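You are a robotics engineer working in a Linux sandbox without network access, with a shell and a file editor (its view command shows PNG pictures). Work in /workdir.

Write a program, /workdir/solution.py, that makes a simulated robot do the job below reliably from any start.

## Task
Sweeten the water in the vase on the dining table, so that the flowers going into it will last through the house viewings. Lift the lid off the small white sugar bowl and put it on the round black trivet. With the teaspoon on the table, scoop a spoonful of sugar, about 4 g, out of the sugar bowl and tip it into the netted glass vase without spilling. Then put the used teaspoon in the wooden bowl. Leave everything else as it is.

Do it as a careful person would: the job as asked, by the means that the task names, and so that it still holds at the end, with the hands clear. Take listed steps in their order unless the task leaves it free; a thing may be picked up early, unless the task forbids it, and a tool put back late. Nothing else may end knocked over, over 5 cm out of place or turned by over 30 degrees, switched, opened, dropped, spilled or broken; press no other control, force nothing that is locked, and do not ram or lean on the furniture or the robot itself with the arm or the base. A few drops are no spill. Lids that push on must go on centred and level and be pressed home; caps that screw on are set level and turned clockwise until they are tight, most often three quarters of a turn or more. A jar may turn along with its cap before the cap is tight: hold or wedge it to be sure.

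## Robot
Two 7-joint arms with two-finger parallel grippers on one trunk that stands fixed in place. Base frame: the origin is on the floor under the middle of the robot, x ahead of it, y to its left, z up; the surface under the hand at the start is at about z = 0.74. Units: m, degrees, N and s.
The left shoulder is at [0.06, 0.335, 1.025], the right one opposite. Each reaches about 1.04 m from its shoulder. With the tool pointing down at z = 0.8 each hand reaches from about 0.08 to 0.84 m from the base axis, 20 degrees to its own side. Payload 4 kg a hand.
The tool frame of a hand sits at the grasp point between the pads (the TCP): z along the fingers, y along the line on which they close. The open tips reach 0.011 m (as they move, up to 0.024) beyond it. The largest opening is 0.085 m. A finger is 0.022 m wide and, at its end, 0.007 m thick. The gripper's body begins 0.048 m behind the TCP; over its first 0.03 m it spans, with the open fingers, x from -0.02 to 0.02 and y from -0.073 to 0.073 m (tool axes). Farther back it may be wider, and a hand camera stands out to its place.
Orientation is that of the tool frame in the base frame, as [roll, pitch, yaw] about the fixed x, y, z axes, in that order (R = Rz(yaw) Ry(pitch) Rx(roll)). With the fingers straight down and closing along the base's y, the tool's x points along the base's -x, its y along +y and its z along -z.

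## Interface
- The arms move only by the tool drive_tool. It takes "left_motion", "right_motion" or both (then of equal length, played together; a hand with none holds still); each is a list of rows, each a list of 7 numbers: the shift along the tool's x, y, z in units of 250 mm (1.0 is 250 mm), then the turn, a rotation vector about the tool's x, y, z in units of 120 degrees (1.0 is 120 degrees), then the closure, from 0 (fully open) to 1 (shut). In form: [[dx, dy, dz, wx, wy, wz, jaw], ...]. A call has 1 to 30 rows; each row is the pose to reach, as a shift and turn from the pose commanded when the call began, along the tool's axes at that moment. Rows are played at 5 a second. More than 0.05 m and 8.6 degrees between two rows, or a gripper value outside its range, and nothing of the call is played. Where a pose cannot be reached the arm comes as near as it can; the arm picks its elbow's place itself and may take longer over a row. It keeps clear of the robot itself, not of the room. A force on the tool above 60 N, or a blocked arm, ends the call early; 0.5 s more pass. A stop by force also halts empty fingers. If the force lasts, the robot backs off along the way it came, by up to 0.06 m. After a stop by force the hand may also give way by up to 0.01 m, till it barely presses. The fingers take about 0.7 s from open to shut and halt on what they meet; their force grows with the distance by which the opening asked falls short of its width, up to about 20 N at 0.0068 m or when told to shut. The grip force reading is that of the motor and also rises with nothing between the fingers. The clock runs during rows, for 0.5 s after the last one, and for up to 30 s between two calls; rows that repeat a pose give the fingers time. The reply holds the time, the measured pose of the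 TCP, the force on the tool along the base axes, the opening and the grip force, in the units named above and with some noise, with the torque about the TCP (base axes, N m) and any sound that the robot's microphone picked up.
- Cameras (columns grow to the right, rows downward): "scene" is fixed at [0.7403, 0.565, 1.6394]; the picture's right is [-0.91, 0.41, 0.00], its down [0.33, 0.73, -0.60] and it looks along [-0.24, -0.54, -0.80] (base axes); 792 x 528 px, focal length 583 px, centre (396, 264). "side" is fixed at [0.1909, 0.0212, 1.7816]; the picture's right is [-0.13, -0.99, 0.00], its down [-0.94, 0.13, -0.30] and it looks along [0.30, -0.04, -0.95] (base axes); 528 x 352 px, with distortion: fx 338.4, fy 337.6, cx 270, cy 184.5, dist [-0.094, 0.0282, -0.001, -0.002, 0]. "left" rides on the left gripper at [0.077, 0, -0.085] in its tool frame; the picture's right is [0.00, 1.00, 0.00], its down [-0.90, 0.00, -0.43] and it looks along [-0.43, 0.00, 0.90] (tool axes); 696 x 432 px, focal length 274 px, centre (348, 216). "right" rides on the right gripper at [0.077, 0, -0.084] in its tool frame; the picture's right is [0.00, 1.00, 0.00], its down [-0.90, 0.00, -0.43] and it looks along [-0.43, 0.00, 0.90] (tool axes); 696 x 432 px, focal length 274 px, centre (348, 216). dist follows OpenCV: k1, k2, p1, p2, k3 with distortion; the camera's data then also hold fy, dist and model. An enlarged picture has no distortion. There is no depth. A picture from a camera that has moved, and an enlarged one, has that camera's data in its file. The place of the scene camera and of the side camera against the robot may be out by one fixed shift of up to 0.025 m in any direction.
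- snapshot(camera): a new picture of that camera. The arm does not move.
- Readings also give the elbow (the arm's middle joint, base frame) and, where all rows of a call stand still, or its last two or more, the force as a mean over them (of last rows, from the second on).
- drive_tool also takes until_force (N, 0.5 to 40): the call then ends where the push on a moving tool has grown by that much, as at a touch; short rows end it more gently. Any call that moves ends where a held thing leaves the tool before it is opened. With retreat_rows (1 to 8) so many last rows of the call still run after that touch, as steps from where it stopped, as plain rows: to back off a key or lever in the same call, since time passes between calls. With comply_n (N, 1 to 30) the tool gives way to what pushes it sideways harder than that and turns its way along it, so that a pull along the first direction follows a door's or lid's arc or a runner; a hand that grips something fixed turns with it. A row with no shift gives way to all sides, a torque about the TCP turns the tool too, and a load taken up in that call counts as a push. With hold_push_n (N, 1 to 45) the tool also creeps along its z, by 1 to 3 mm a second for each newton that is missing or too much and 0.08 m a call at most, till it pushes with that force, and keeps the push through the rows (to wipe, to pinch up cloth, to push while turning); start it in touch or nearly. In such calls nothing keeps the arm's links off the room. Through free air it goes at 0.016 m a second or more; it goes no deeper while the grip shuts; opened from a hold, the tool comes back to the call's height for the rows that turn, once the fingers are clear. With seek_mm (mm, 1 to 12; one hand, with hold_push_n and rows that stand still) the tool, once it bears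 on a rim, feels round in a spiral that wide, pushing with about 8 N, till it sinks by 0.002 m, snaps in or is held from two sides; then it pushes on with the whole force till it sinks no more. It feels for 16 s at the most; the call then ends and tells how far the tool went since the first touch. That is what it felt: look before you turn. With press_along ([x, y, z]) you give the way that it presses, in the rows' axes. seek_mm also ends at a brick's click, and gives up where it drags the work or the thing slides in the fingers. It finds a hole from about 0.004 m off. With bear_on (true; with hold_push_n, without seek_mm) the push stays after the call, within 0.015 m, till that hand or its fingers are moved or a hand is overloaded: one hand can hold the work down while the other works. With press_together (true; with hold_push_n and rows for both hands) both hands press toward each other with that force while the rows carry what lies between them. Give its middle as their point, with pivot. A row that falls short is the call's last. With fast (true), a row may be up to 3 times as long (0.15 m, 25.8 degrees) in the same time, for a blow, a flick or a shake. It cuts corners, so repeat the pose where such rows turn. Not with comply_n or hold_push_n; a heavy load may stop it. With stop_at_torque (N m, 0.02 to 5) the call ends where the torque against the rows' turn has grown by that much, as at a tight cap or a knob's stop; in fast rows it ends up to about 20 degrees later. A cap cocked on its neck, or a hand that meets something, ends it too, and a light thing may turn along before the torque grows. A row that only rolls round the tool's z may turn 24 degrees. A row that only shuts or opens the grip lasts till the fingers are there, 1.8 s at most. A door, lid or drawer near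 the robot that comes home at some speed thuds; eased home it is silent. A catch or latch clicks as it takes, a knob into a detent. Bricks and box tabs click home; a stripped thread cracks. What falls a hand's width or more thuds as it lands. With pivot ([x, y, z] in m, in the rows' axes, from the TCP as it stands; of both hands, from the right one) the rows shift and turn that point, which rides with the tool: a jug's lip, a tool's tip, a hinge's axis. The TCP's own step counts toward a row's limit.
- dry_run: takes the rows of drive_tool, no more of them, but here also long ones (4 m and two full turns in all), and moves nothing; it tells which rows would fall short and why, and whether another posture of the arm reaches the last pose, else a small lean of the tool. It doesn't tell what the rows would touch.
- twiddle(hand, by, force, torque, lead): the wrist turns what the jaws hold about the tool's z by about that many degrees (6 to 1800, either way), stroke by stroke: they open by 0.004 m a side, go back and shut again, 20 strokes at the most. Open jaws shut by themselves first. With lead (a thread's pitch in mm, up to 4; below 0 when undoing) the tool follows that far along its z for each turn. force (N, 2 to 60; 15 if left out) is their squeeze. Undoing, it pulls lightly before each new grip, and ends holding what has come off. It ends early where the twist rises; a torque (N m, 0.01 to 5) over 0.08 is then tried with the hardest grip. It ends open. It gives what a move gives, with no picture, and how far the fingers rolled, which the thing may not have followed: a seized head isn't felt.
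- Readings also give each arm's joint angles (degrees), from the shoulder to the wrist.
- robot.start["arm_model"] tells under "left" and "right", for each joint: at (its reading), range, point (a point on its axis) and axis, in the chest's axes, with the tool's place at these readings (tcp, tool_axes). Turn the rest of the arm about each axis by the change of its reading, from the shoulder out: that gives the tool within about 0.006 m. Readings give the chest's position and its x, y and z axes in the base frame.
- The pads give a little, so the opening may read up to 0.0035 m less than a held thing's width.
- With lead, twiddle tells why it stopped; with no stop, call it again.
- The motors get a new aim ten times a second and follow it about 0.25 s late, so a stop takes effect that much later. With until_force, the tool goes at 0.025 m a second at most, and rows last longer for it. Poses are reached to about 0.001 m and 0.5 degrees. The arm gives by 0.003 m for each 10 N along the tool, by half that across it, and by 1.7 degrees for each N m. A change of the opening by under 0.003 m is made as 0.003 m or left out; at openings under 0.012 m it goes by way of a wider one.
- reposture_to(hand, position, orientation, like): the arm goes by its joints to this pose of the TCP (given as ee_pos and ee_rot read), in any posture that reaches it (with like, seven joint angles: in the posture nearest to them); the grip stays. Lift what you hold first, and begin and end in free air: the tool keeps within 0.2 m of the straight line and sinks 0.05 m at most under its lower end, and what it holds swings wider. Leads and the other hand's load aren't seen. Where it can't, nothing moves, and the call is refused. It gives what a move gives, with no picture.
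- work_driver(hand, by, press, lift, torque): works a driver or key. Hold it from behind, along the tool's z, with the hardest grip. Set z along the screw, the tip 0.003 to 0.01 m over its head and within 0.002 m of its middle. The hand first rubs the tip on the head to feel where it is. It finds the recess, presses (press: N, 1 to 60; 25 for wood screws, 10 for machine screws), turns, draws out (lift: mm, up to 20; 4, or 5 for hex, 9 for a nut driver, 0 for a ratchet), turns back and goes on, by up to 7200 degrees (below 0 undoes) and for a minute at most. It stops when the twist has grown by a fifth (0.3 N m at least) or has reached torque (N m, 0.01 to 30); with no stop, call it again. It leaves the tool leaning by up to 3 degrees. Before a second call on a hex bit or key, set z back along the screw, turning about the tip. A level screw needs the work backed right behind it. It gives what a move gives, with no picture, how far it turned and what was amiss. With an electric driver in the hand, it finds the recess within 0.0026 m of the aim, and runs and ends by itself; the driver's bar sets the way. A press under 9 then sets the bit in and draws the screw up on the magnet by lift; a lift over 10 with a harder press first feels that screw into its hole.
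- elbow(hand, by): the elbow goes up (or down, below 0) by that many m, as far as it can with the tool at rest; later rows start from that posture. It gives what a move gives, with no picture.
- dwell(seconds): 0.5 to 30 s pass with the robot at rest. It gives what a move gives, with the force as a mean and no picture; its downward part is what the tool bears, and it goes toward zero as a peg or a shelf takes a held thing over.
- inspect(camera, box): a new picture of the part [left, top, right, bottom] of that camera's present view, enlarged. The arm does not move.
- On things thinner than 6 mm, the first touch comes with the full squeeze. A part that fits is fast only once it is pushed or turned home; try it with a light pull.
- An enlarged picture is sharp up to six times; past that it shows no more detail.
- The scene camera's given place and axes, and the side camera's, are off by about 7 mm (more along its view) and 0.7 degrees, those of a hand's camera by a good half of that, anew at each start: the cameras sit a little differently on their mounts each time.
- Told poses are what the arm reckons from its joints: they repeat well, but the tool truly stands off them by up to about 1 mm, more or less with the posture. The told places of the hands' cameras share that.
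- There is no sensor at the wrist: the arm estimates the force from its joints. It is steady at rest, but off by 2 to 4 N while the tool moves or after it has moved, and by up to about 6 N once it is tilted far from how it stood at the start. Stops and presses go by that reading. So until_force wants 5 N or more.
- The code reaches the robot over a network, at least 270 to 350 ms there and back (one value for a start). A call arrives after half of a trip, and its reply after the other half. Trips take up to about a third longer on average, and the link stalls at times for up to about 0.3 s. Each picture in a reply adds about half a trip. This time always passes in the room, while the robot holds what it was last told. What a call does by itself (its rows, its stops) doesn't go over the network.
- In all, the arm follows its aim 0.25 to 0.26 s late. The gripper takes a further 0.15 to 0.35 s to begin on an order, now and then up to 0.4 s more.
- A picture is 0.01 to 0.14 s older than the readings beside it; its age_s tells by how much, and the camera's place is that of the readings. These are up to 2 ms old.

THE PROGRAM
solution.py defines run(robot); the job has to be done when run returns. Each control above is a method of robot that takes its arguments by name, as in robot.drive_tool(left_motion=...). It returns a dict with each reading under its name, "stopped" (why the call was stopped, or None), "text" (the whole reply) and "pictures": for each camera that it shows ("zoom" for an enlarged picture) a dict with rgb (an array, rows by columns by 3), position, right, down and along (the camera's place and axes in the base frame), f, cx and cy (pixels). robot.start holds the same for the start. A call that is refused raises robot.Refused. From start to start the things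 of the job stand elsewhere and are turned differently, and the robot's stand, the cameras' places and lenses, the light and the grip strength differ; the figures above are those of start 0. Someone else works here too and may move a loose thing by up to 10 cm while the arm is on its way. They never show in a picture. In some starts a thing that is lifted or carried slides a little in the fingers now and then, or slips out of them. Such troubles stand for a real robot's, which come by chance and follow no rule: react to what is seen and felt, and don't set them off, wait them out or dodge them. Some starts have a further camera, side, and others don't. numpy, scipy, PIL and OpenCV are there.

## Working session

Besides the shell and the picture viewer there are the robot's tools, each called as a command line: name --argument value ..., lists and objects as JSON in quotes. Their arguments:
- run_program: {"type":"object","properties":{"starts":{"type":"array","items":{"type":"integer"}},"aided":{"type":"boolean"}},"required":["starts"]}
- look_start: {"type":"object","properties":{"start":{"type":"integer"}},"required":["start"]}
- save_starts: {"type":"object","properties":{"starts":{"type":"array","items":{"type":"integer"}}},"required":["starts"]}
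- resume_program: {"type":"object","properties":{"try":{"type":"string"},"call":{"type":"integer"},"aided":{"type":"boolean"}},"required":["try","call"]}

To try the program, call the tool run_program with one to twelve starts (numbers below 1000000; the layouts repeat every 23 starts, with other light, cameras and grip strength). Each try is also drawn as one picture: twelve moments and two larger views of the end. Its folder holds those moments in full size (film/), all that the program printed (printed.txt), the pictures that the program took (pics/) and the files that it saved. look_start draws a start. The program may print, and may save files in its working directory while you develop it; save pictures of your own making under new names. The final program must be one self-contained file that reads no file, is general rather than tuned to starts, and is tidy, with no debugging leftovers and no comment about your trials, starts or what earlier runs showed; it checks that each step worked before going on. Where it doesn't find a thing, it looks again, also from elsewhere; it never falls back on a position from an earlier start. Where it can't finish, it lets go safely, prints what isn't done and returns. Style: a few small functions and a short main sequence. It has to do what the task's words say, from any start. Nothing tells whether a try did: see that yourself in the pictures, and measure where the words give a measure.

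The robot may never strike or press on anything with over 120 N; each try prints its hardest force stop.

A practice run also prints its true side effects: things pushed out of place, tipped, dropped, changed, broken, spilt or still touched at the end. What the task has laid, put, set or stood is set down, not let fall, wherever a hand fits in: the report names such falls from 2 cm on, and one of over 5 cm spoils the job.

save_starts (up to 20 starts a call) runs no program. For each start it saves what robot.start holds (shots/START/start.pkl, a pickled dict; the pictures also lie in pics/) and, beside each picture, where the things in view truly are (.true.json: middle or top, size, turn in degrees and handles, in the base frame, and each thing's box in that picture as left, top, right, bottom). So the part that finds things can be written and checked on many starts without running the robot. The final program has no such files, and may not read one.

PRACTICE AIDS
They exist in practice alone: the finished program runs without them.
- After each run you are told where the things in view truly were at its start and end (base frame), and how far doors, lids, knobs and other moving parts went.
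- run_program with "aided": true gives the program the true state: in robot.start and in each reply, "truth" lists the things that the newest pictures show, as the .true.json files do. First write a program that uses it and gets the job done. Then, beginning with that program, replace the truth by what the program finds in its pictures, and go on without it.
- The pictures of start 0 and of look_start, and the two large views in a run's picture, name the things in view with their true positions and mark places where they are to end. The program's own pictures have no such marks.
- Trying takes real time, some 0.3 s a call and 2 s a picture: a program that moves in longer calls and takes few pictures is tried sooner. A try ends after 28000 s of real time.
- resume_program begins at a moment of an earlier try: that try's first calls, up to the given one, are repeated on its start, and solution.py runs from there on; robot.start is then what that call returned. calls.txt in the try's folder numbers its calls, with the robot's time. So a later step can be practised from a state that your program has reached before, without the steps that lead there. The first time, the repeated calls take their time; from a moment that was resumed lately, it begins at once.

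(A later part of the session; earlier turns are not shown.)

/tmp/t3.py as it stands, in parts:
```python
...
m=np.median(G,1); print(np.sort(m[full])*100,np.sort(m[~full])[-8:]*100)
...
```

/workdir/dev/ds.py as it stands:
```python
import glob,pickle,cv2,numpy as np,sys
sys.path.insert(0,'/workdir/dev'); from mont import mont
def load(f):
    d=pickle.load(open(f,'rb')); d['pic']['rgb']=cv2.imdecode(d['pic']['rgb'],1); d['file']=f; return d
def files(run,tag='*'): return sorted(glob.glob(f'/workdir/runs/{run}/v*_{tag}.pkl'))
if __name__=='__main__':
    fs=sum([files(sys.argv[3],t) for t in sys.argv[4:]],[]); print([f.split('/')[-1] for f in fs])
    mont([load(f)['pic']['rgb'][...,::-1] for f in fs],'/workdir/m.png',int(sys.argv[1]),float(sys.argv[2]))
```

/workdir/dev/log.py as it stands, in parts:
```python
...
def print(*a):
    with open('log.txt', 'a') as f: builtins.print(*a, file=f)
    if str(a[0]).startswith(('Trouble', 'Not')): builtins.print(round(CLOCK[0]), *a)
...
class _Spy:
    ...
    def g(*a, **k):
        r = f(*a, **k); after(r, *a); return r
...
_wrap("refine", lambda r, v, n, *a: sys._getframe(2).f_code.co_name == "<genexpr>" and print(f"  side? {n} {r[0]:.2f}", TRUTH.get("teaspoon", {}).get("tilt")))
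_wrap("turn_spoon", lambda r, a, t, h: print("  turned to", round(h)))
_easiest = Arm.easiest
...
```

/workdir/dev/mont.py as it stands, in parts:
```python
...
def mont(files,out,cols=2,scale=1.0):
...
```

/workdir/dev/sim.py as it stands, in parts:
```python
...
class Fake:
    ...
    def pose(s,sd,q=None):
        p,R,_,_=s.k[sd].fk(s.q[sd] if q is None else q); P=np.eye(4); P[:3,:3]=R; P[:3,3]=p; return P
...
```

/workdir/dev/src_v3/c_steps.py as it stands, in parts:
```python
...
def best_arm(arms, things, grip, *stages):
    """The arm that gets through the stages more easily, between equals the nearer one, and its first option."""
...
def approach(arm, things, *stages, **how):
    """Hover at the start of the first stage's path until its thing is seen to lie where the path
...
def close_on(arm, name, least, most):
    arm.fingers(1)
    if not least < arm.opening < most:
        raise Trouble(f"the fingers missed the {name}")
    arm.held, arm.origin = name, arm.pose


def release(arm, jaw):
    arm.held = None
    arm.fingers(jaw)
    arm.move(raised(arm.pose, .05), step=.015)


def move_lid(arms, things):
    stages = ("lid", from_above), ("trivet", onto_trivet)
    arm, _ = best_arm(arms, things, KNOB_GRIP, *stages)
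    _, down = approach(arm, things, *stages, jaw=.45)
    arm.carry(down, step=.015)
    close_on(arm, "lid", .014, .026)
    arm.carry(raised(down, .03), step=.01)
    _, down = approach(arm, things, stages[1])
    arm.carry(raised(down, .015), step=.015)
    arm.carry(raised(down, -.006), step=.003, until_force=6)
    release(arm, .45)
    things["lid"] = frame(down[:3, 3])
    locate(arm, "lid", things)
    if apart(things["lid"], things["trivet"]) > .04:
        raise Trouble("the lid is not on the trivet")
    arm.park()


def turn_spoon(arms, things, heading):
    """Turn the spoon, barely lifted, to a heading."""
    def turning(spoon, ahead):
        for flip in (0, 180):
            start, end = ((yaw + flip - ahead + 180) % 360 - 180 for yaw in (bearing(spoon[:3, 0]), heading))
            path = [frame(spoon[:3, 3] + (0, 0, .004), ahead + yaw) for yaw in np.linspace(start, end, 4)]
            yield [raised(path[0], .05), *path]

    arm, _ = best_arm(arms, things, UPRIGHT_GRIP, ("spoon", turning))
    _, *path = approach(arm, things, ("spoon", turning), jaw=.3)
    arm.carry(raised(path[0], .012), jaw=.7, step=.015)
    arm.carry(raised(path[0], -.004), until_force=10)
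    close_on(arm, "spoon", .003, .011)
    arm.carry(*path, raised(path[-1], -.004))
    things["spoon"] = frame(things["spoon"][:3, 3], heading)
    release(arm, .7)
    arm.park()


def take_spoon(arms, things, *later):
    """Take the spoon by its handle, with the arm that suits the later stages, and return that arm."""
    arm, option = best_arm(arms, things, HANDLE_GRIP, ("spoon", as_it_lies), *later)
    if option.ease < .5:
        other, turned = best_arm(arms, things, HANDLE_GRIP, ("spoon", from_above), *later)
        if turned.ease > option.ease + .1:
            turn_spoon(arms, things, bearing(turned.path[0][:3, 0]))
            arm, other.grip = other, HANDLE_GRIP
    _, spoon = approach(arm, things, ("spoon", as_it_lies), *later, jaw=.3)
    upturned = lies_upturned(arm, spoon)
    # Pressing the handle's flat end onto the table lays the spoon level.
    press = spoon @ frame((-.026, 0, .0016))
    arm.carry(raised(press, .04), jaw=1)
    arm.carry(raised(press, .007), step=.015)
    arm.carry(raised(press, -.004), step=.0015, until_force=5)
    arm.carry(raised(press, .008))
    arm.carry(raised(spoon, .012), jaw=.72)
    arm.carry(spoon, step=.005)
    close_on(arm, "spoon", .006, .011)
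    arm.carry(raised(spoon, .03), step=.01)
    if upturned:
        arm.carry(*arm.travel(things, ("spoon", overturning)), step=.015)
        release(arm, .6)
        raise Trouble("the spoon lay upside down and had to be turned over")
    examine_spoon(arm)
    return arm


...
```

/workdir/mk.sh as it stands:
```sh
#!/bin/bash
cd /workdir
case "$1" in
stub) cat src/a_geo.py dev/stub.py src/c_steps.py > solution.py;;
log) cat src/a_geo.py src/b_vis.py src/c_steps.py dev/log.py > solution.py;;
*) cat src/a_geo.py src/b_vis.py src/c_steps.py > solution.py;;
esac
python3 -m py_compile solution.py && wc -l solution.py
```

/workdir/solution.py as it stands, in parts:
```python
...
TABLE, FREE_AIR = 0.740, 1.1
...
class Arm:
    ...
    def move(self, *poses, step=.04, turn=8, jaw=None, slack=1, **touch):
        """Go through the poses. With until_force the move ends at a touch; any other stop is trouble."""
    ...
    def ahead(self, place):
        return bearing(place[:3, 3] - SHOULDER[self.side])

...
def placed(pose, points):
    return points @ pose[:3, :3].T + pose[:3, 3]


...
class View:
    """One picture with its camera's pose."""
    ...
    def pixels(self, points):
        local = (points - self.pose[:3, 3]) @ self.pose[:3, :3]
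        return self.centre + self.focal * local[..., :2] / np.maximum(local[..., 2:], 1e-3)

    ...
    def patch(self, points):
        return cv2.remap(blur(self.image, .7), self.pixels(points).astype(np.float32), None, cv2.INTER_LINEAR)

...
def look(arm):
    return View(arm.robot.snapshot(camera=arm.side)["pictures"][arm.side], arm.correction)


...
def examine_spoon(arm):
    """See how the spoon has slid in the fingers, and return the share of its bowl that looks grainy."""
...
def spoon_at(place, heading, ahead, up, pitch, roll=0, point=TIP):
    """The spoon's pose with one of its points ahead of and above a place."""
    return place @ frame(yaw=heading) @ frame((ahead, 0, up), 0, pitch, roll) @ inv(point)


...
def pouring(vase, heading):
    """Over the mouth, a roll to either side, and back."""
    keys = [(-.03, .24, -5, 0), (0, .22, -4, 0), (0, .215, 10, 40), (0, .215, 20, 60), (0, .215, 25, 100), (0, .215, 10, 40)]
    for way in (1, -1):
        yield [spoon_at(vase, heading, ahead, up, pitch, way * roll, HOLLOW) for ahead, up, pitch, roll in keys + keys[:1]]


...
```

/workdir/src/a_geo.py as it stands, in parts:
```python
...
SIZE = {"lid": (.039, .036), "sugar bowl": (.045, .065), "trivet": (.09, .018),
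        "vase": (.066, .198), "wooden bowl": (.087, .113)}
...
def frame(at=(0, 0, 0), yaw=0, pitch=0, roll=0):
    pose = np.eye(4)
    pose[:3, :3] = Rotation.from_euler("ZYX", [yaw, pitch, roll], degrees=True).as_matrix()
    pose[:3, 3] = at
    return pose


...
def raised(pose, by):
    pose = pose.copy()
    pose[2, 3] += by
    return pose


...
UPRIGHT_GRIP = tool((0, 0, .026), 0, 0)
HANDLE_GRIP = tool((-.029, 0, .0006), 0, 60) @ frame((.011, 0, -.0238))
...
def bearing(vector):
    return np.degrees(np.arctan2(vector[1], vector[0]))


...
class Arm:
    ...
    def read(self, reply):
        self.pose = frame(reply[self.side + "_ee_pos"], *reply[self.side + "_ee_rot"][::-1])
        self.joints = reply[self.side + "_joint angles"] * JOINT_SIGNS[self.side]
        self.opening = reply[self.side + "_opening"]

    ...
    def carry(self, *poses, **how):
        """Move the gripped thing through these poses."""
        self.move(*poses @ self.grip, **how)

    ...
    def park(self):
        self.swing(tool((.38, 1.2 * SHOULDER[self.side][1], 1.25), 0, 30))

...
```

```bash
cd /workdir && for s in 19 1 11; do echo "== $s"; grep -vE "seek (triv|vase|wood)|calib" runs/033_start$s/log.txt | cut -c1-130; done; grep -n "" runs/033_start19/calls.txt | sed -n 28,48p | cut -c1-200
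```

```text
== 19
  seek lid z0.798 1.79 [0.632, -0.102] 0 err 3
  seek spoon z0.740 1.79 [0.62, -0.278] 138 err 1
  86 left lid 1.85/1.62 [0.632, -0.101] hd -78 ease 1.0 err [ 2.  -0.9  0. ]
  96 left trivet 0.40/0.47 [0.622, 0.169] hd -16 ease 1.0 err [ 2.3 -1.4  0. ]
 105 left lid 1.99/1.65 [0.623, 0.169] hd -17 ease 1.0 err [1.9 0.1 0. ]
 120 right spoon 1.43/1.70 [0.62, -0.278] hd -42 ease 1.0 err [ 0.1 -1.   0.3]
Trouble: the fingers missed the spoon
  seek lid z0.798 1.58 [0.618, 0.168] 0 err 3
  seek lid z0.758 2.70 [0.622, 0.17] 0 err 1
  seek lid z0.740 2.45 [0.626, 0.168] 0 err 5
  seek spoon z0.740 1.42 [0.66, -0.192] 144 err 3
 208 right spoon 1.27/1.42 [0.657, -0.19] hd -36 ease -0.21 err [ 0.  -0.8 -0.7]
  turned to 33
 246 right spoon 1.12/1.51 [0.653, -0.185] hd 34 ease 0.45 err [ 0.4  0.2 -0.7]
 255 right spoon 1.15/1.53 [0.653, -0.185] hd 52 ease -0.04 err [ 0.2 -0.1 -0.7]
  side? spoon 1.54 18
  side? upturned spoon 1.41 18
 271   held 1.22 slid -0.2 dip 0.6 fill 0.26 open 8.0 [ 1.7  0.5 -0.5] -1.1
 276 right sugar bowl 1.19/1.03 [0.643, -0.083] hd 63 ease 0.5 err [ 0.6 -1.1  0. ]
 280 right sugar bowl 0.80/0.86 [0.642, -0.083] hd 64 ease 0.73 err [ 0.2 -1.   0. ]
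 280   held 0.90 slid 2.6 dip 2.3 fill 0.28 open 7.6 [ 1.  -0.2  0.1] 0.9
 294   held 0.90 slid 6.5 dip 2.4 fill 1.00 open 7.6 [ 1.3 -0.2 -0.2] -0.1
 301 right vase 0.63/0.58 [0.799, -0.071] hd 29 ease 0.86 err [2.6 2.2 0. ]
 301   held 0.99 slid 7.4 dip 2.8 fill 1.00 open 7.6 [ 1.1  0.3 -0. ] -0.4
 316   held 1.12 slid 14.5 dip 8.5 fill 0.27 open 7.2 [ 0.1 -0.   0.6] -1.3
end 315.7 [(10, 'right', 4, 316), (1.227, 'right', 268)]
== 1
  seek lid z0.798 2.29 [0.632, -0.05] 0 err 2
  seek spoon z0.740 1.51 [0.486, -0.386] 18 err 1
  85 left lid 1.85/1.67 [0.632, -0.05] hd -44 ease 0.95 err [1.5 0.5 0. ]
  97 left trivet 0.37/0.48 [0.621, 0.22] hd -12 ease 0.95 err [1.  0.1 0. ]
 105 left lid 2.03/1.79 [0.621, 0.22] hd -11 ease 0.95 err [ 0.4 -0.3  0. ]
 120 right spoon 1.27/1.62 [0.487, -0.386] hd 18 ease 1.0 err [0.8 0.6 0.3]
  turned to -29
 148 left spoon 1.47/1.59 [0.488, -0.387] hd -30 ease 0.8 err [ 2.4  0.  -0.5]
  side? spoon 1.61 5
  side? upturned spoon 1.49 5
   stopped: stopped in row 3 (left hand): the held thing left the tool; the commanded pose is now the measured one
Trouble: the spoon slipped out
  seek lid z0.798 1.64 [0.616, 0.212] 0 err 9
  seek lid z0.758 2.65 [0.62, 0.222] 0 err 2
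  seek lid z0.740 2.35 [0.626, 0.224] 0 err 6
  seek spoon z0.740 1.65 [0.48, -0.382] -30 err 2
 255 left spoon 1.45/1.55 [0.482, -0.384] hd -30 ease 0.81 err [1.2 0.2 0.2]
  side? spoon 1.54 0
  side? upturned spoon 1.45 0
 272   held 1.20 slid -0.5 dip -0.1 fill 0.22 open 7.9 [1.1 0.6 0.1] -0.4
 281 left sugar bowl 0.81/0.87 [0.63, -0.048] hd -64 ease 0.68 err [-0.4  1.6  0. ]
 281   held 0.95 slid 0.1 dip 3.1 fill 0.14 open 7.9 [1.1 0.9 0.4] 1.3
 295   held 0.91 slid 3.6 dip 2.6 fill 1.00 open 7.6 [-0.2  0.8  0.2] -0.6
 303 left vase 0.69/0.63 [0.782, -0.054] hd -29 ease 0.87 err [-2.7  1.   0. ]
 303   held 0.76 slid 6.8 dip 7.2 fill 1.00 open 7.6 [ 0.6  0.5 -0.2] -2.6
 317   held 0.58 slid 11.6 dip 13.1 fill 0.18 open 7.3 [ 3.3 -0.2 -0.5] -1.8
end 317.1 [(14, 'left', 4, 317), (1.1561, 'left', 164)]
== 11
  seek lid z0.798 2.23 [0.632, -0.25] 0 err 2
  seek spoon z0.740 1.76 [0.622, -0.418] -12 err 2
  87 right lid 1.97/1.63 [0.629, -0.25] hd 9 ease 1.0 err [-0.5  0.1  0. ]
  96 right trivet 0.32/0.48 [0.619, 0.02] hd 32 ease 1.0 err [-0.9 -0.2  0. ]
 104 right lid 2.02/1.85 [0.619, 0.021] hd 32 ease 1.0 err [-0.2 -0.1  0. ]
 126 right spoon 1.34/1.66 [0.623, -0.418] hd -12 ease 0.83 err [-1.4 -0.5  0.7]
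  turned to 62
 151 right spoon 1.44/1.55 [0.622, -0.417] hd 62 ease 0.75 err [-0.9  1.8  0.2]
  side? spoon 1.58 0
  side? upturned spoon 1.43 0
 168   held 1.13 slid -0.2 dip 0.3 fill 0.24 open 8.0 [-0.2  1.2  0.3] 1.3
   stopped: stopped in row 4 (right hand): the held thing left the tool; the commanded pose is now the measured one
Trouble: the spoon slipped out
  seek lid z0.798 1.61 [0.612, 0.028] 0 err 10
  seek lid z0.758 2.67 [0.62, 0.02] 0 err 1
  seek lid z0.740 2.40 [0.624, 0.02] 0 err 5
  seek spoon z0.740 1.87 [0.6, -0.46] 66 err 3
 249 right spoon 1.45/1.56 [0.599, -0.463] hd 66 ease 0.7 err [-0.4  1.1  0.5]
  side? spoon 1.60 0
  side? upturned spoon 1.48 0
 265   held 1.15 slid 0.9 dip 0.4 fill 0.23 open 8.0 [-0.6  1.   0.1] -0.2
   stopped: stopped in row 3 (right hand): the held thing left the tool; the commanded pose is now the measured one
Trouble: the spoon slipped out
  seek lid z0.798 1.62 [0.614, 0.026] 0 err 7
  seek lid z0.758 2.67 [0.62, 0.02] 0 err 1
  seek lid z0.740 2.43 [0.624, 0.02] 0 err 5
  seek spoon z0.740 1.90 [0.588, -0.484] 66 err 2
 340 right spoon 1.51/1.58 [0.588, -0.486] hd 66 ease 0.57 err [-0.2  0.9  0.7]
  side? spoon 1.56 0
  side? upturned spoon 1.48 0
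 355   held 1.18 slid -0.1 dip 0.1 fill 0.24 open 8.0 [-0.1  0.8 -0.6] 0.2
 361 right sugar bowl 0.93/0.96 [0.629, -0.252] hd 68 ease 0.63 err [-1.4 -1.5  0. ]
 361   held 0.87 slid -0.4 dip -0.2 fill 0.17 open 8.0 [ 0.3  1.4 -0.2] -0.3
 376   held 0.80 slid -0.6 dip -0.2 fill 1.00 open 8.0 [ 0.1  1.8 -0.2] -0.6
 385 right vase 0.61/0.62 [1.033, -0.269] hd 23 ease 1.0 err [1.8 1.2 0. ]
 385   held 0.80 slid 4.4 dip 2.0 fill 1.00 open 7.6 [-1.8  0.  -0.6] -0.8
 400   held 1.16 slid 14.1 dip 6.7 fill 0.20 open 7.2 [-1.3  0.1 -0.1] -1.0
end 399.6 [(6, 'right', 7, 396), (1.0469, 'right', 396)]
28:28 101.7 s drive_tool
29:29 103.3 s drive_tool
30:30 105.0 s drive_tool
31:31 105.4 s snapshot
32:32 109.0 s drive_tool
33:33 112.0 s reposture_to
34:34 120.2 s drive_tool
35:35 120.5 s snapshot
36:36 123.3 s drive_tool
37:37 124.8 s drive_tool
38:38 126.2 s drive_tool
39:39 127.3 s reposture_to
40:40 128.9 s drive_tool
41:41 130.7 s drive_tool
42:42 133.8 s drive_tool
43:43 138.5 s reposture_to
44:44 145.8 s reposture_to
45:45 147.3 s drive_tool
46:46 147.7 s snapshot
47:47 150.9 s drive_tool
48:48 151.2 s snapshot
```

View /workdir/runs/033_start19/film.png

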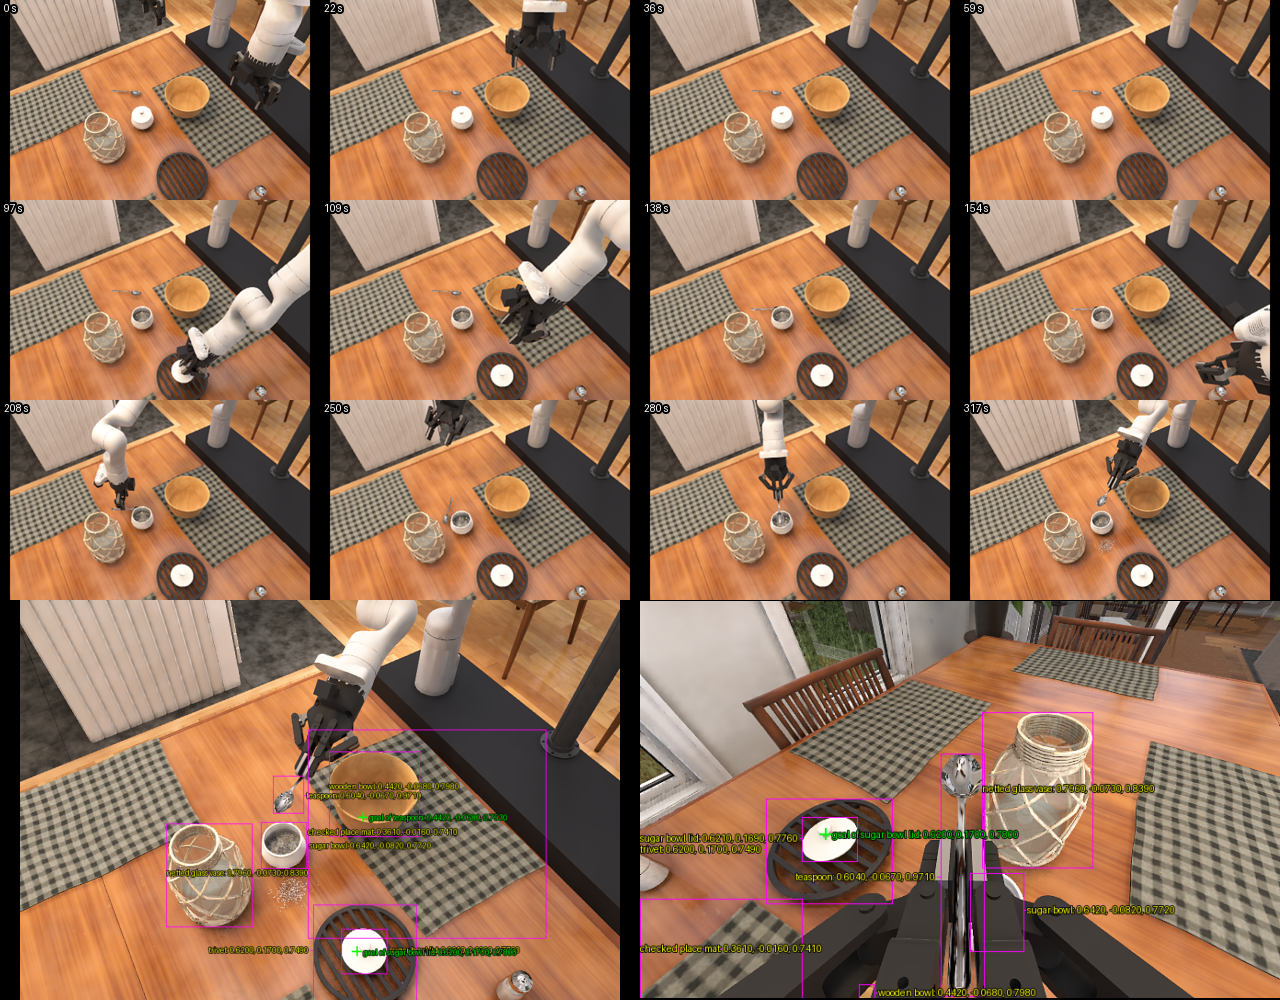

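```bash
cd /workdir && python3 - <<'E'
exec(open('/workdir/dev/vt.py').read())
for f in files('033_start19'):
    d=pickle.load(open(f,'rb')); t=d['truth']; print(f[-16:],t['sugar bowl']['centre'],t['sugar bowl']['yaw'],t['teaspoon']['centre'],t['teaspoon']['yaw'])
ims=[load(f)['pic']['rgb'][...,::-1] for f in files('033_start19','spoon')+files('033_start19','sugarbowl')]
mont(ims,'/workdir/m.png',3,.7)
E
sed -n '/^ 19[0-9]/,/^ 28/p' runs/033_start19/joints.txt
```

```text
/v000_survey.pkl [0.63, -0.1, 0.772] -90.0 [0.619, -0.279, 0.747] 138.0
/v001_survey.pkl [0.63, -0.1, 0.772] -90.0 [0.619, -0.279, 0.747] 138.0
/v002_survey.pkl [0.63, -0.1, 0.772] -90.0 [0.619, -0.279, 0.747] 138.0
/v003_survey.pkl [0.63, -0.1, 0.772] -90.0 [0.619, -0.279, 0.747] 138.0
/v004_survey.pkl [0.63, -0.1, 0.772] -90.0 [0.619, -0.279, 0.747] 138.0
/v005_survey.pkl [0.63, -0.1, 0.772] -90.0 [0.619, -0.279, 0.747] 138.0
t19/v006_lid.pkl [0.63, -0.1, 0.772] -90.0 [0.619, -0.279, 0.747] 138.0
/v007_trivet.pkl [0.63, -0.1, 0.772] -90.0 [0.619, -0.279, 0.747] 138.0
t19/v008_lid.pkl [0.63, -0.1, 0.772] -90.0 [0.619, -0.279, 0.747] 138.0
9/v009_spoon.pkl [0.63, -0.1, 0.772] -90.0 [0.619, -0.279, 0.747] 138.0
/v010_survey.pkl [0.63, -0.1, 0.772] -90.0 [0.657, -0.191, 0.747] 146.0
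/v011_survey.pkl [0.63, -0.1, 0.772] -90.0 [0.657, -0.191, 0.747] 146.0
/v012_survey.pkl [0.63, -0.1, 0.772] -90.0 [0.657, -0.191, 0.747] 146.0
/v013_survey.pkl [0.63, -0.1, 0.772] -90.0 [0.657, -0.191, 0.747] 146.0
/v014_survey.pkl [0.63, -0.1, 0.772] -90.0 [0.657, -0.191, 0.747] 146.0
/v015_survey.pkl [0.63, -0.1, 0.772] -90.0 [0.657, -0.191, 0.747] 146.0
9/v016_spoon.pkl [0.63, -0.1, 0.772] -90.0 [0.657, -0.191, 0.747] 146.0
9/v017_spoon.pkl [0.642, -0.082, 0.772] -73.0 [0.653, -0.185, 0.747] 52.0
9/v018_spoon.pkl [0.642, -0.082, 0.772] -73.0 [0.653, -0.185, 0.747] 52.0
ies_upturned.pkl [0.642, -0.082, 0.772] -73.0 [0.653, -0.185, 0.747] 52.0
19/v020_held.pkl [0.642, -0.082, 0.772] -73.0 [0.652, -0.186, 0.777] 52.0
19/v021_grip.pkl [0.642, -0.082, 0.772] -73.0 [0.652, -0.186, 0.777] 52.0
22_sugarbowl.pkl [0.642, -0.082, 0.772] -73.0 [0.627, -0.112, 0.878] 62.0
23_sugarbowl.pkl [0.642, -0.082, 0.772] -73.0 [0.637, -0.095, 0.879] 63.0
19/v024_held.pkl [0.642, -0.082, 0.772] -73.0 [0.637, -0.095, 0.879] 63.0
19/v025_grip.pkl [0.642, -0.082, 0.772] -73.0 [0.637, -0.095, 0.879] 63.0
19/v026_held.pkl [0.642, -0.082, 0.772] -73.0 [0.619, -0.129, 0.851] 63.0
19/v027_grip.pkl [0.642, -0.082, 0.772] -73.0 [0.619, -0.129, 0.851] 63.0
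19/v028_vase.pkl [0.642, -0.082, 0.772] -73.0 [0.729, -0.113, 0.974] 30.0
19/v029_held.pkl [0.642, -0.082, 0.772] -73.0 [0.729, -0.113, 0.973] 30.0
19/v030_grip.pkl [0.642, -0.082, 0.772] -73.0 [0.729, -0.113, 0.973] 30.0
19/v031_held.pkl [0.642, -0.082, 0.772] -73.0 [0.604, -0.067, 0.971] 30.0
19/v032_grip.pkl [0.642, -0.082, 0.772] -73.0 [0.604, -0.067, 0.971] 30.0
```

View /workdir/m.png

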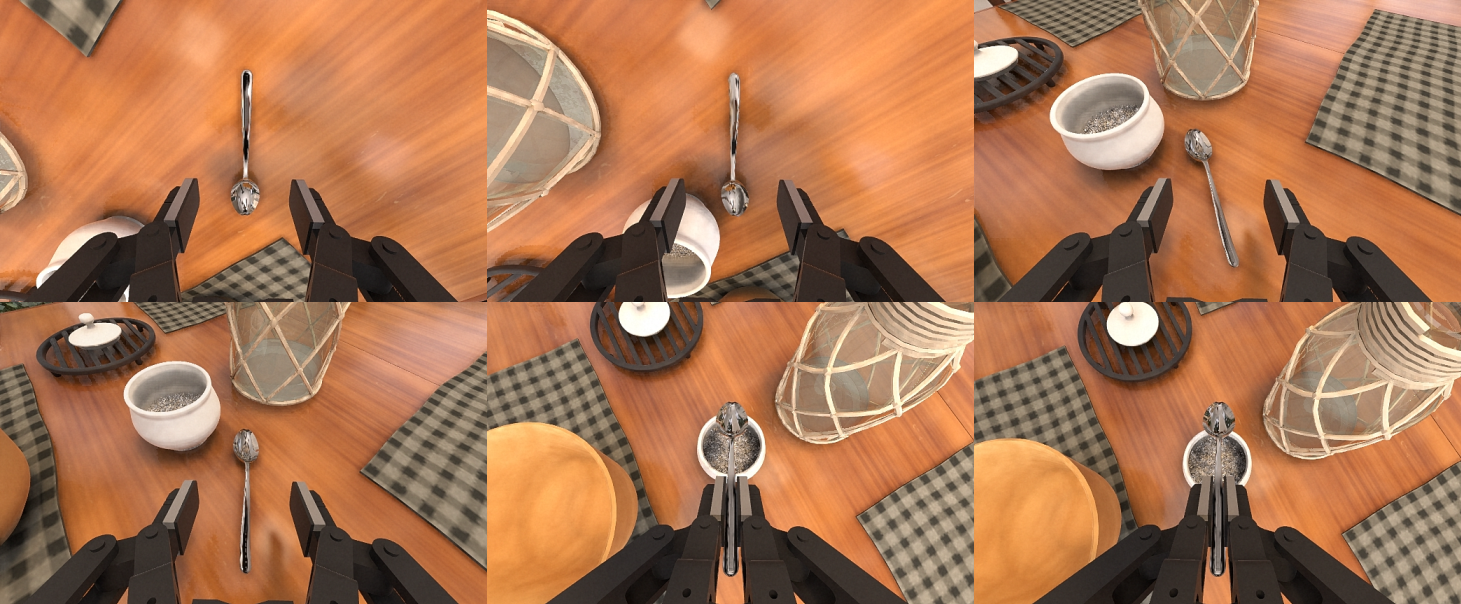

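```bash
cd /workdir; python3 - <<'E'
s=open('src/c_steps.py').read()
a=s.index("def turn_spoon"); b=s.index("    _, spoon = approach(arm, things, (\"spoon\", as_it_lies)")
s=s[:a]+'''def room_to_turn(things):
    """The spoon's place, moved out of the way of the other things."""
    place = things["spoon"].copy()
    for name, (radius, _) in 3 * list(SIZE.items()):
        away = place[:2, 3] - things[name][:2, 3]
        place[:2, 3] += away * max(0, (radius + .1) / norm(away) - 1)
    return place


def turn_spoon(arms, things, goal):
    """Bring the spoon, barely lifted, to another place and turn it there."""
    def turning(spoon, ahead):
        for flip in (0, 180):
            yaws = [(bearing(pose[:3, 0]) + flip - ahead + 180) % 360 - 180 + ahead for pose in (spoon, goal)]
            path = [frame(spoon[:3, 3], yaws[0]), *(frame(goal[:3, 3], yaw) for yaw in np.linspace(*yaws, 4))]
            yield [raised(path[0], .054), *(raised(pose, .004) for pose in path)]

    arm, _ = best_arm(arms, things, UPRIGHT_GRIP, ("spoon", turning))
    _, *path = approach(arm, things, ("spoon", turning), jaw=.3)
    arm.carry(raised(path[0], .012), jaw=.7, step=.015)
    arm.carry(raised(path[0], -.004), until_force=10)
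    close_on(arm, "spoon", .003, .011)
    arm.carry(*path, raised(path[-1], -.004), step=.02)
    things["spoon"] = goal
    release(arm, .7)
    arm.park()


def take_spoon(arms, things, *later):
    """Take the spoon by its handle, with the arm that suits the later stages, and return that arm."""
    arm, option = best_arm(arms, things, HANDLE_GRIP, ("spoon", as_it_lies), *later)
    if option.ease < .5:
        other, turned = best_arm(arms, {**things, "spoon": room_to_turn(things)}, HANDLE_GRIP, ("spoon", from_above), *later)
        if turned.ease > option.ease + .1:
            turn_spoon(arms, things, turned.path[1])
            arm, other.grip = other, HANDLE_GRIP
'''+s[b:]
s=s.replace('''    arm.carry(down, step=.015)
    close_on(arm, "lid"''','''    arm.carry(down, until_force=10)
    close_on(arm, "lid"''')
open('src/c_steps.py','w').write(s)
s=open('dev/log.py').read()
s=s.replace('print("  turned to", round(h))','print("  turned to", np.round(h[:2, 3], 3).tolist(), round(bearing(h[:3, 0])))')
open('dev/log.py','w').write(s)
E
cut -c1-120 runs/033_start2/log.txt | tail -9; grep -n "" runs/033_start2/calls.txt | sed -n 45,60p; ls runs/033_start2; cat runs/033_start2/joints.txt | tail -14
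```

```text
  side? upturned spoon 1.41 0
 148   held 0.94 slid 0.1 dip -0.4 fill 0.14 open 7.9 [-0.7 -1.3  0.5] -4.2
 156 left sugar bowl 0.85/0.90 [0.629, -0.049] hd -63 ease 0.88 err [-1.5  1.2  0. ]
 156   held 0.88 slid -0.3 dip 0.5 fill 0.11 open 7.9 [-0.2 -0.7 -0.3] 0.8
 170   held 0.82 slid 1.0 dip -2.4 fill 1.00 open 7.9 [-1.3 -0.2  0.3] 0.9
 179 left vase 0.58/0.58 [0.893, -0.101] hd -26 ease 0.94 err [-1.   0.4  0. ]
 179   held 0.62 slid 1.6 dip -3.1 fill 1.00 open 7.9 [-1.7  0.2 -0.3] 0.7
 193   held 0.56 slid -0.3 dip -0.2 fill 0.25 open 7.9 [-0.4 -0.7  0.4] -3.1
end 193.1 [(31, 'left', 4, 103), (1.1449, 'left', 145)]
45:45 146.3 s drive_tool
46:46 148.1 s drive_tool
47:47 148.4 s snapshot
48:48 148.9 s inspect
49:49 155.5 s drive_tool
50:50 155.9 s snapshot
51:51 157.3 s snapshot
52:52 157.8 s inspect
53:53 161.1 s drive_tool
54:54 167.2 s drive_tool
55:55 169.6 s drive_tool
56:56 169.9 s snapshot
57:57 170.5 s inspect
58:58 173.3 s drive_tool
59:59 178.6 s drive_tool
60:60 178.9 s snapshot
calls.txt
film
film.png
joints.txt
log.txt
pics
printed.txt
solution.py
v000_survey.pkl
v001_survey.pkl
v002_survey.pkl
v003_survey.pkl
v004_survey.pkl
v005_survey.pkl
v006_lid.pkl
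v007_trivet.pkl
v008_lid.pkl
v009_spoon.pkl
v010_lies_upturned.pkl
v011_held.pkl
v012_grip.pkl
v013_sugarbowl.pkl
v014_held.pkl
v015_grip.pkl
v016_held.pkl
v017_grip.pkl
v018_vase.pkl
v019_held.pkl
v020_grip.pkl
v021_held.pkl
v022_grip.pkl
 142 l [-41  71  -9  68 101 -45 -51] [-46  71   0  67  93 -51 -50] take_spoon<sweeten
 143 l [-43  72 -10  65 100 -44 -53] [-48  72   0  64  93 -49 -53] take_spoon<sweeten
 145 l [-44  74  -9  64 101 -44 -53] [-48  73   0  63  93 -49 -53] take_spoon<sweeten
 146 l [-44  73  -9  64 100 -44 -52] [-48  73   0  63  93 -49 -53] fingers<close_on<take_spoon<sweeten
 148 l [-44  71  -9  65 102 -45 -55] [-48  70   0  64  95 -50 -55] take_spoon<sweeten
 156 l [-34  39  21  90 120 -43 -94] [-22  39   0  89 -44  34  75] travel<approach<scoop<sweeten
 161 l [ -42   42   31   81  136  -54 -112] [-25  40   0  80 -18  46  50] scoop<sweeten
 167 l [ -1  53 -11 111  67 -44 -14] [ -9  52   0 111  66 -51 -18] scoop<sweeten
 170 l [  3  51 -12 114  66 -50 -12] [ -7  50   0 114  65 -58 -16] scoop<sweeten
 173 l [  2  50 -12 113  68 -46 -15] [ -8  48   0 113  66 -54 -19] scoop<sweeten
 179 l [-32  45   9  84  27 -12 -31] [-27  45   0  83   5 -11  -5] travel<approach<pour<sweeten
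 184 l [-54  42  26  98   9 -17 -28] [-38  40   0  96 -30 -19  23] pour<sweeten
 190 l [-83  65  59  80  48  23  -2] [-55  53   0  78  97  58 -18] pour<sweeten
 193 l [-59  38  32 104  13 -19 -32] [-39  36   0 102 -28 -21  21] pour<sweeten
```

```bash
cd /workdir && cat > dev/t_amount.py <<'E'

def run(robot):
    import pickle
    d = pickle.load(open(f"/workdir/runs/{RUN}/{PKL}", "rb")); T = d["truth"]
    N = {"lid": "sugar bowl lid", "sugar bowl": "sugar bowl", "trivet": "trivet", "vase": "netted glass vase", "wooden bowl": "wooden bowl", "spoon": "teaspoon"}
    things = {k: frame([*T[v]["centre"][:2], TABLE]) for k, v in N.items()}
    arm = Arm(robot, d["side"]); arm.correction, arm.held, arm.jaw, arm.grip = d["corr"], "spoon", 1, d["grip"]
    hd = bearing(arm.pose[:3, 0]); out = []
    def keep(tag):
        v, spoon = look(arm), arm.pose @ inv(arm.grip); m = v.pixels(placed(spoon, np.array([.047, 0, .009])))
        p = robot.inspect(camera=arm.side, box=np.r_[m - (58, 36), m + (58, 36)].astype(int).tolist())["pictures"]["zoom"]; cv2.imwrite(tag + ".png", p["rgb"][..., ::-1])
    for k, (keys, at) in enumerate(zip(VARIANTS, PLACES)):
        path = [spoon_at(things["sugar bowl"], hd, *key) for key in keys]
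        arm.carry(path[0], step=.02); examine_spoon(arm)
        arm.carry(path[1], step=.015, turn=6); arm.carry(*path[2:-3], step=.007, turn=4.5); arm.carry(*path[-3:], step=.012, turn=4)
        examine_spoon(arm); keep(f"heap{k}")
        place = frame((*at, TABLE - .1)); p = next(pouring(place, arm.ahead(place) + ASIDE))
        arm.carry(raised(path[-1], .05), raised(p[0], .05), p[0], step=.02, turn=4); keep(f"moved{k}")
        arm.carry(*p[1:-2], p[-3], step=.012, turn=6); arm.carry(*p[-2:], step=.02)
        arm.carry(raised(p[0], .05), raised(path[0], .05))
    arm.move(raised(arm.pose, .15))
    o = Arm(robot, "right" if arm.side == "left" else "left")
    for k, at in enumerate(PLACES[:len(VARIANTS)]):
        v = View(robot.start_scene if 0 else robot.snapshot(camera="scene")["pictures"]["scene"], np.eye(4)) if not k else v
        m = v.pixels(np.array([*at, TABLE])); p = robot.inspect(camera="scene", box=np.r_[m - (66, 44), m + (66, 44)].astype(int).tolist())["pictures"]["zoom"]
        z = View(p, np.eye(4)); x, y = np.mgrid[-.08:.08:.00025, -.08:.08:.00025]
        cv2.imwrite(f"pile{k}.png", (z.patch(np.dstack([x + at[0], y + at[1], 0 * x + TABLE]))[..., ::-1] * 255).astype(np.uint8))
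E
cat > dev/mk_amount.sh <<'E'
#!/bin/bash
cd /workdir; ./mk.sh >/dev/null; cat dev/t_amount.py >> solution.py
cat >> solution.py <<F
RUN, PKL, ASIDE = "033_start2", "v016_held.pkl", -20
PLACES = [(.76, .07), (.62, -.22), (.76, -.24), (.62, -.38)]
A = [(.055, .11, 25), (.015, .08, 40), (.01, .05, 50), (.002, .025, 60), (.003, .0095, 61), (.012, .0095, 54), (.022, .0105, 47), (.03, .017, 39), (.034, .025, 32), (.035, .035, 25), (.034, .045, 18), (.031, .057, 9), (.027, .07, 1)]
def tail(a, b): return [(.023, .1, b), (.023, .11, a), (.023, .12, b)]
$1
F
E
chmod +x dev/mk_amount.sh; dev/mk_amount.sh "VARIANTS = [A + tail(-15, -5)] * 4"
```

```text
(no output)
```

resume_program --try "033_start2" --call 49 --aided true

```text
start 2: the program ran to its end; ended at 299 s after 70 calls; force stops 0; side effects: spilled 10 ml or g; tea spoon is still touched; something was spilt; picture: runs/034_start2/film.png
truly, at the start (base frame, m): sugar bowl lid middle [0.63, -0.05, 0.816], turned -90.0 degrees; trivet middle [0.62, 0.22, 0.749], turned -90.0 degrees; teaspoon middle [0.373, -0.421, 0.747], turned -110.0 degrees; sugar bowl middle [0.63, -0.05, 0.772], turned -90.0 degrees; netted glass vase middle [0.894, -0.101, 0.839], turned 21.0 degrees; wooden bowl middle [0.331, 0.044, 0.798], turned 141.0 degrees; checked place mat middle [0.361, 0.034, 0.741], its own corners [[0.213, 0.261, 0.742], [0.214, -0.181, 0.742], [0.506, -0.188, 0.742], [0.505, 0.254, 0.742]], 100% lying open; salt shaker middle [0.45, 0.4, 0.784], turned -90.0 degrees
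truly, at the end (base frame, m): sugar bowl lid middle [0.62, 0.22, 0.776], turned -57.0 degrees; trivet middle [0.62, 0.22, 0.749], turned -90.0 degrees; teaspoon middle [0.626, -0.041, 1.076], turned -63.0 degrees; sugar bowl middle [0.63, -0.05, 0.772], turned -90.0 degrees; netted glass vase middle [0.894, -0.101, 0.839], turned 21.0 degrees; wooden bowl middle [0.331, 0.044, 0.798], turned 141.0 degrees; checked place mat middle [0.361, 0.034, 0.741], its own corners [[0.213, 0.261, 0.742], [0.214, -0.181, 0.742], [0.506, -0.188, 0.742], [0.505, 0.254, 0.742]], 100% lying open
```

```bash
cd /workdir && cat > dev/piles.py <<'E'
import sys,glob,cv2,numpy as np
sys.path.insert(0,'/workdir/dev'); from mont import mont
ims=[]
for run in sys.argv[1:]:
    for f in sorted(glob.glob(f'/workdir/runs/{run}/pile*.png')):
        im=cv2.imread(f); g=cv2.GaussianBlur(im.astype(float),(0,0),.8); s=g[...,0]/(g[...,0]+g[...,2]); 
        bg=np.percentile(s,30); yy,xx=np.mgrid[:s.shape[0],:s.shape[1]]; m=(s>bg+.07)&(np.hypot(yy-320,xx-320)<300)
        print(run,f[-9:],'area',round(m.sum()/16)); k=f[-5]
        o=im.copy(); o[:,320:][m[:,320:]]=(0,255,0)
        ims+=[cv2.resize(cv2.imread(f.replace('pile',t)),(640,400))[:,120:520] for t in ('heap','moved')]+[cv2.resize(o,(400,400))]
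mont(ims,'/workdir/m.png',6,.62)
E
python3 dev/piles.py 034_start2
```

```text
034_start2 pile0.png area 0
034_start2 pile1.png area 1573
034_start2 pile2.png area 8429
034_start2 pile3.png area 862/workdir/dev/piles.py:6: RuntimeWarning: invalid value encountered in divide
  im=cv2.imread(f); g=cv2.GaussianBlur(im.astype(float),(0,0),.8); s=g[...,0]/(g[...,0]+g[...,2]);
```

View /workdir/m.png

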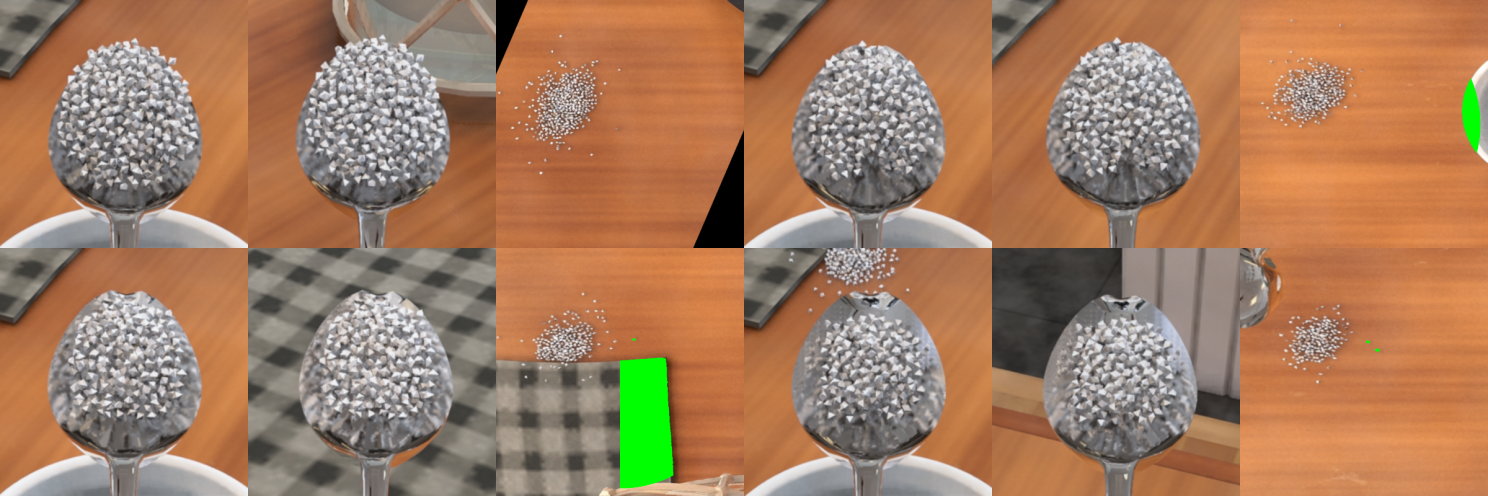

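```bash
cd /workdir && cat > dev/piles.py <<'E'
import sys,glob,cv2,numpy as np
from scipy import ndimage as ni
sys.path.insert(0,'/workdir/dev'); from mont import mont
ims=[]
for run in sys.argv[1:]:
    for f in sorted(glob.glob(f'/workdir/runs/{run}/pile*.png')):
        im=cv2.imread(f)[:470,20:400]; b=im[...,0].astype(float); d=cv2.GaussianBlur(b,(0,0),2.2)-cv2.GaussianBlur(b,(0,0),5)
        pk=(d==ni.maximum_filter(d,5))&(d>6)&(cv2.GaussianBlur(b,(0,0),2)>105)
        print(run,f[-9:],'peaks',pk.sum())
        o=cv2.resize(im,None,fx=2,fy=2,interpolation=cv2.INTER_CUBIC)
        for y,x in np.argwhere(pk): cv2.circle(o,(2*x,2*y),2,(0,255,0),-1)
        y,x=np.median(np.argwhere(pk),0).astype(int)*2; o=cv2.copyMakeBorder(o,250,250,250,250,0)[y:y+500,x:x+500]
        ims+=[cv2.resize(cv2.imread(f.replace('pile',t)),(800,500))[:,150:650] for t in ('moved',)]+[o]
mont(ims,'/workdir/m.png',4,.7)
E
python3 dev/piles.py 034_start2
```

```text
034_start2 pile0.png peaks 258
034_start2 pile1.png peaks 205
034_start2 pile2.png peaks 201
034_start2 pile3.png peaks 163
```

View /workdir/m.png

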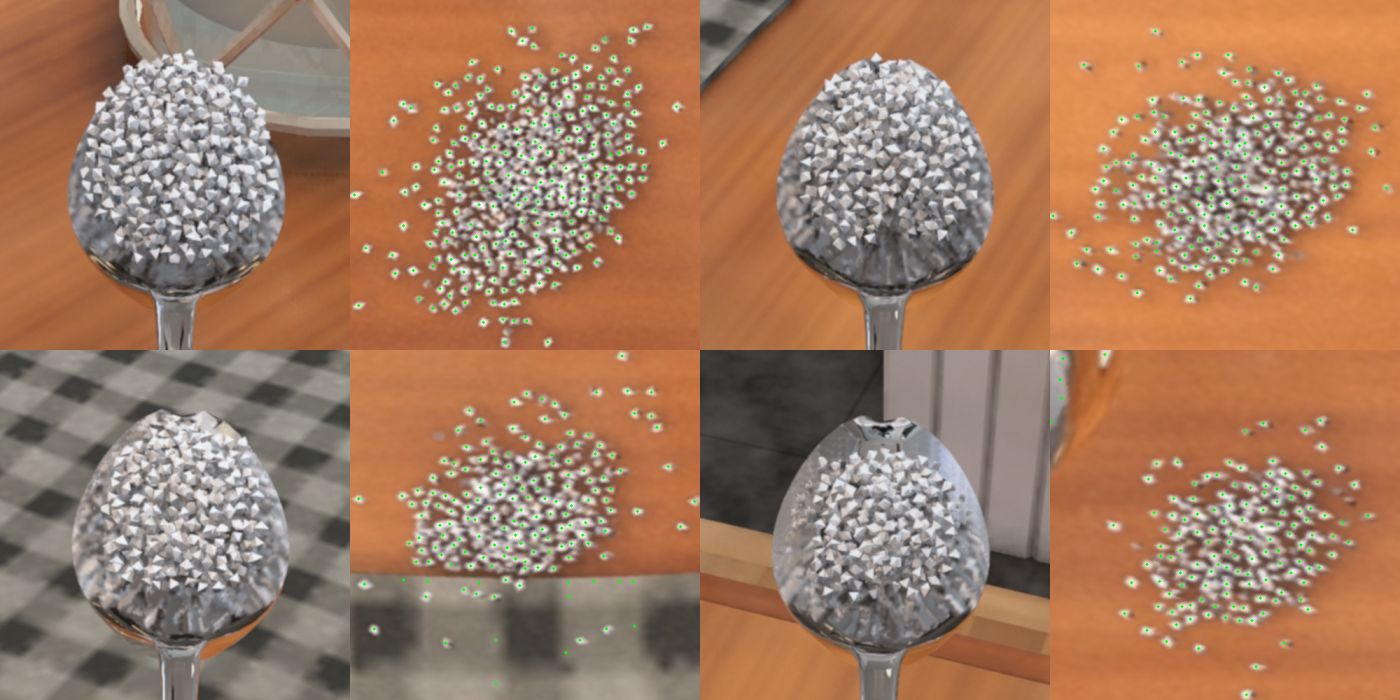

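```bash
cd /workdir && python3 - <<'E'
s=open('dev/t_amount.py').read()
s=s.replace("place = frame((*at, TABLE - .1)); p = next(pouring(place, arm.ahead(place) + ASIDE))","place = frame((*at, TABLE - .08)); p = next(pouring(place, arm.ahead(place) + ASIDE)); p = [frame((0, y, 0)) @ q for q, y in zip(p, (.1, .1, .035, -.02, -.06, 0, 0))]")
s=s.replace("arm.carry(*path[2:-3], step=.007, turn=4.5)","arm.carry(*path[2:-3], **SPEED)")
s=s.replace("np.mgrid[-.08:.08:.00025, -.08:.08:.00025]","np.mgrid[-.08:.05:.00025, -.14:.09:.00025]").replace("np.r_[m - (66, 44), m + (66, 44)]","np.r_[m - (84, 56), m + (84, 56)]").replace("m = v.pixels(np.array([*at, TABLE]))","m = v.pixels(np.array([at[0] - .015, at[1] - .03, TABLE]))")
open('dev/t_amount.py','w').write(s)
s=open('dev/mk_amount.sh').read()
s=s.replace("PLACES = [(.76, .07), (.62, -.22), (.76, -.24), (.62, -.38)]","PLACES = [(.62, -.27), (.5, -.35)]; SPEED = dict(step=.007, turn=4.5)")
open('dev/mk_amount.sh','w').write(s)
E
cat > dev/piles.py <<'E'
import sys,glob,cv2,numpy as np
from scipy import ndimage as ni
sys.path.insert(0,'/workdir/dev'); from mont import mont
ims=[]
for run in sys.argv[1:]:
    for f in sorted(glob.glob(f'/workdir/runs/{run}/pile*.png')):
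        im=cv2.imread(f); b=im[...,0].astype(float); d=cv2.GaussianBlur(b,(0,0),2.2)-cv2.GaussianBlur(b,(0,0),5)
        ok=ni.minimum_filter(im.max(2),15)>0; big=ni.binary_dilation(ni.binary_opening(b>.8*im[...,2],iterations=25),iterations=12)
        pk=(d==ni.maximum_filter(d,5))&(d>5)&(cv2.GaussianBlur(b,(0,0),2)>90)&ok&~big
        print(f.split('/')[-2],f[-9:],'peaks',pk.sum())
        o=im.copy()
        for y,x in np.argwhere(pk): cv2.circle(o,(x,y),1,(0,255,0),-1)
        ims+=[np.hstack([cv2.resize(cv2.imread(f.replace('pile','moved')),(832,520))[:,210:620],o[:520,:920]])]
mont(ims,'/workdir/m.png',2,.55)
E
dev/mk_amount.sh "VARIANTS = [A + tail(-15, -5)]"
```

```text
(no output)
```

resume_program --try "033_start2" --call 49

```text
start 2: the program ran to its end; ended at 192 s after 19 calls; force stops 0; side effects: spilled 4 ml or g; tea spoon is still touched; something was spilt; picture: runs/035_start2/film.png
truly, at the start (base frame, m): sugar bowl lid middle [0.63, -0.05, 0.816], turned -90.0 degrees; trivet middle [0.62, 0.22, 0.749], turned -90.0 degrees; teaspoon middle [0.373, -0.421, 0.747], turned -110.0 degrees; sugar bowl middle [0.63, -0.05, 0.772], turned -90.0 degrees; netted glass vase middle [0.894, -0.101, 0.839], turned 21.0 degrees; wooden bowl middle [0.331, 0.044, 0.798], turned 141.0 degrees; checked place mat middle [0.361, 0.034, 0.741], its own corners [[0.213, 0.261, 0.742], [0.214, -0.181, 0.742], [0.506, -0.188, 0.742], [0.505, 0.254, 0.742]], 100% lying open; salt shaker middle [0.45, 0.4, 0.784], turned -90.0 degrees
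truly, at the end (base frame, m): sugar bowl lid middle [0.62, 0.22, 0.776], turned -57.0 degrees; trivet middle [0.62, 0.22, 0.749], turned -90.0 degrees; teaspoon middle [0.626, -0.041, 1.077], turned -63.0 degrees; sugar bowl middle [0.63, -0.05, 0.772], turned -90.0 degrees; netted glass vase middle [0.894, -0.101, 0.839], turned 21.0 degrees; wooden bowl middle [0.331, 0.044, 0.798], turned 141.0 degrees; checked place mat middle [0.361, 0.034, 0.741], its own corners [[0.213, 0.261, 0.742], [0.214, -0.181, 0.742], [0.506, -0.188, 0.742], [0.505, 0.254, 0.742]], 100% lying open
```

```bash
cd /workdir && dev/mk_amount.sh "VARIANTS = [[(.055, .11, 25), (.005, .08, 50), (-.008, .05, 66), (-.014, .025, 75), (-.013, .0095, 75), (-.005, .009, 67)] + A[4:] + tail(-15, -5)]"
```

```text
(no output)
```

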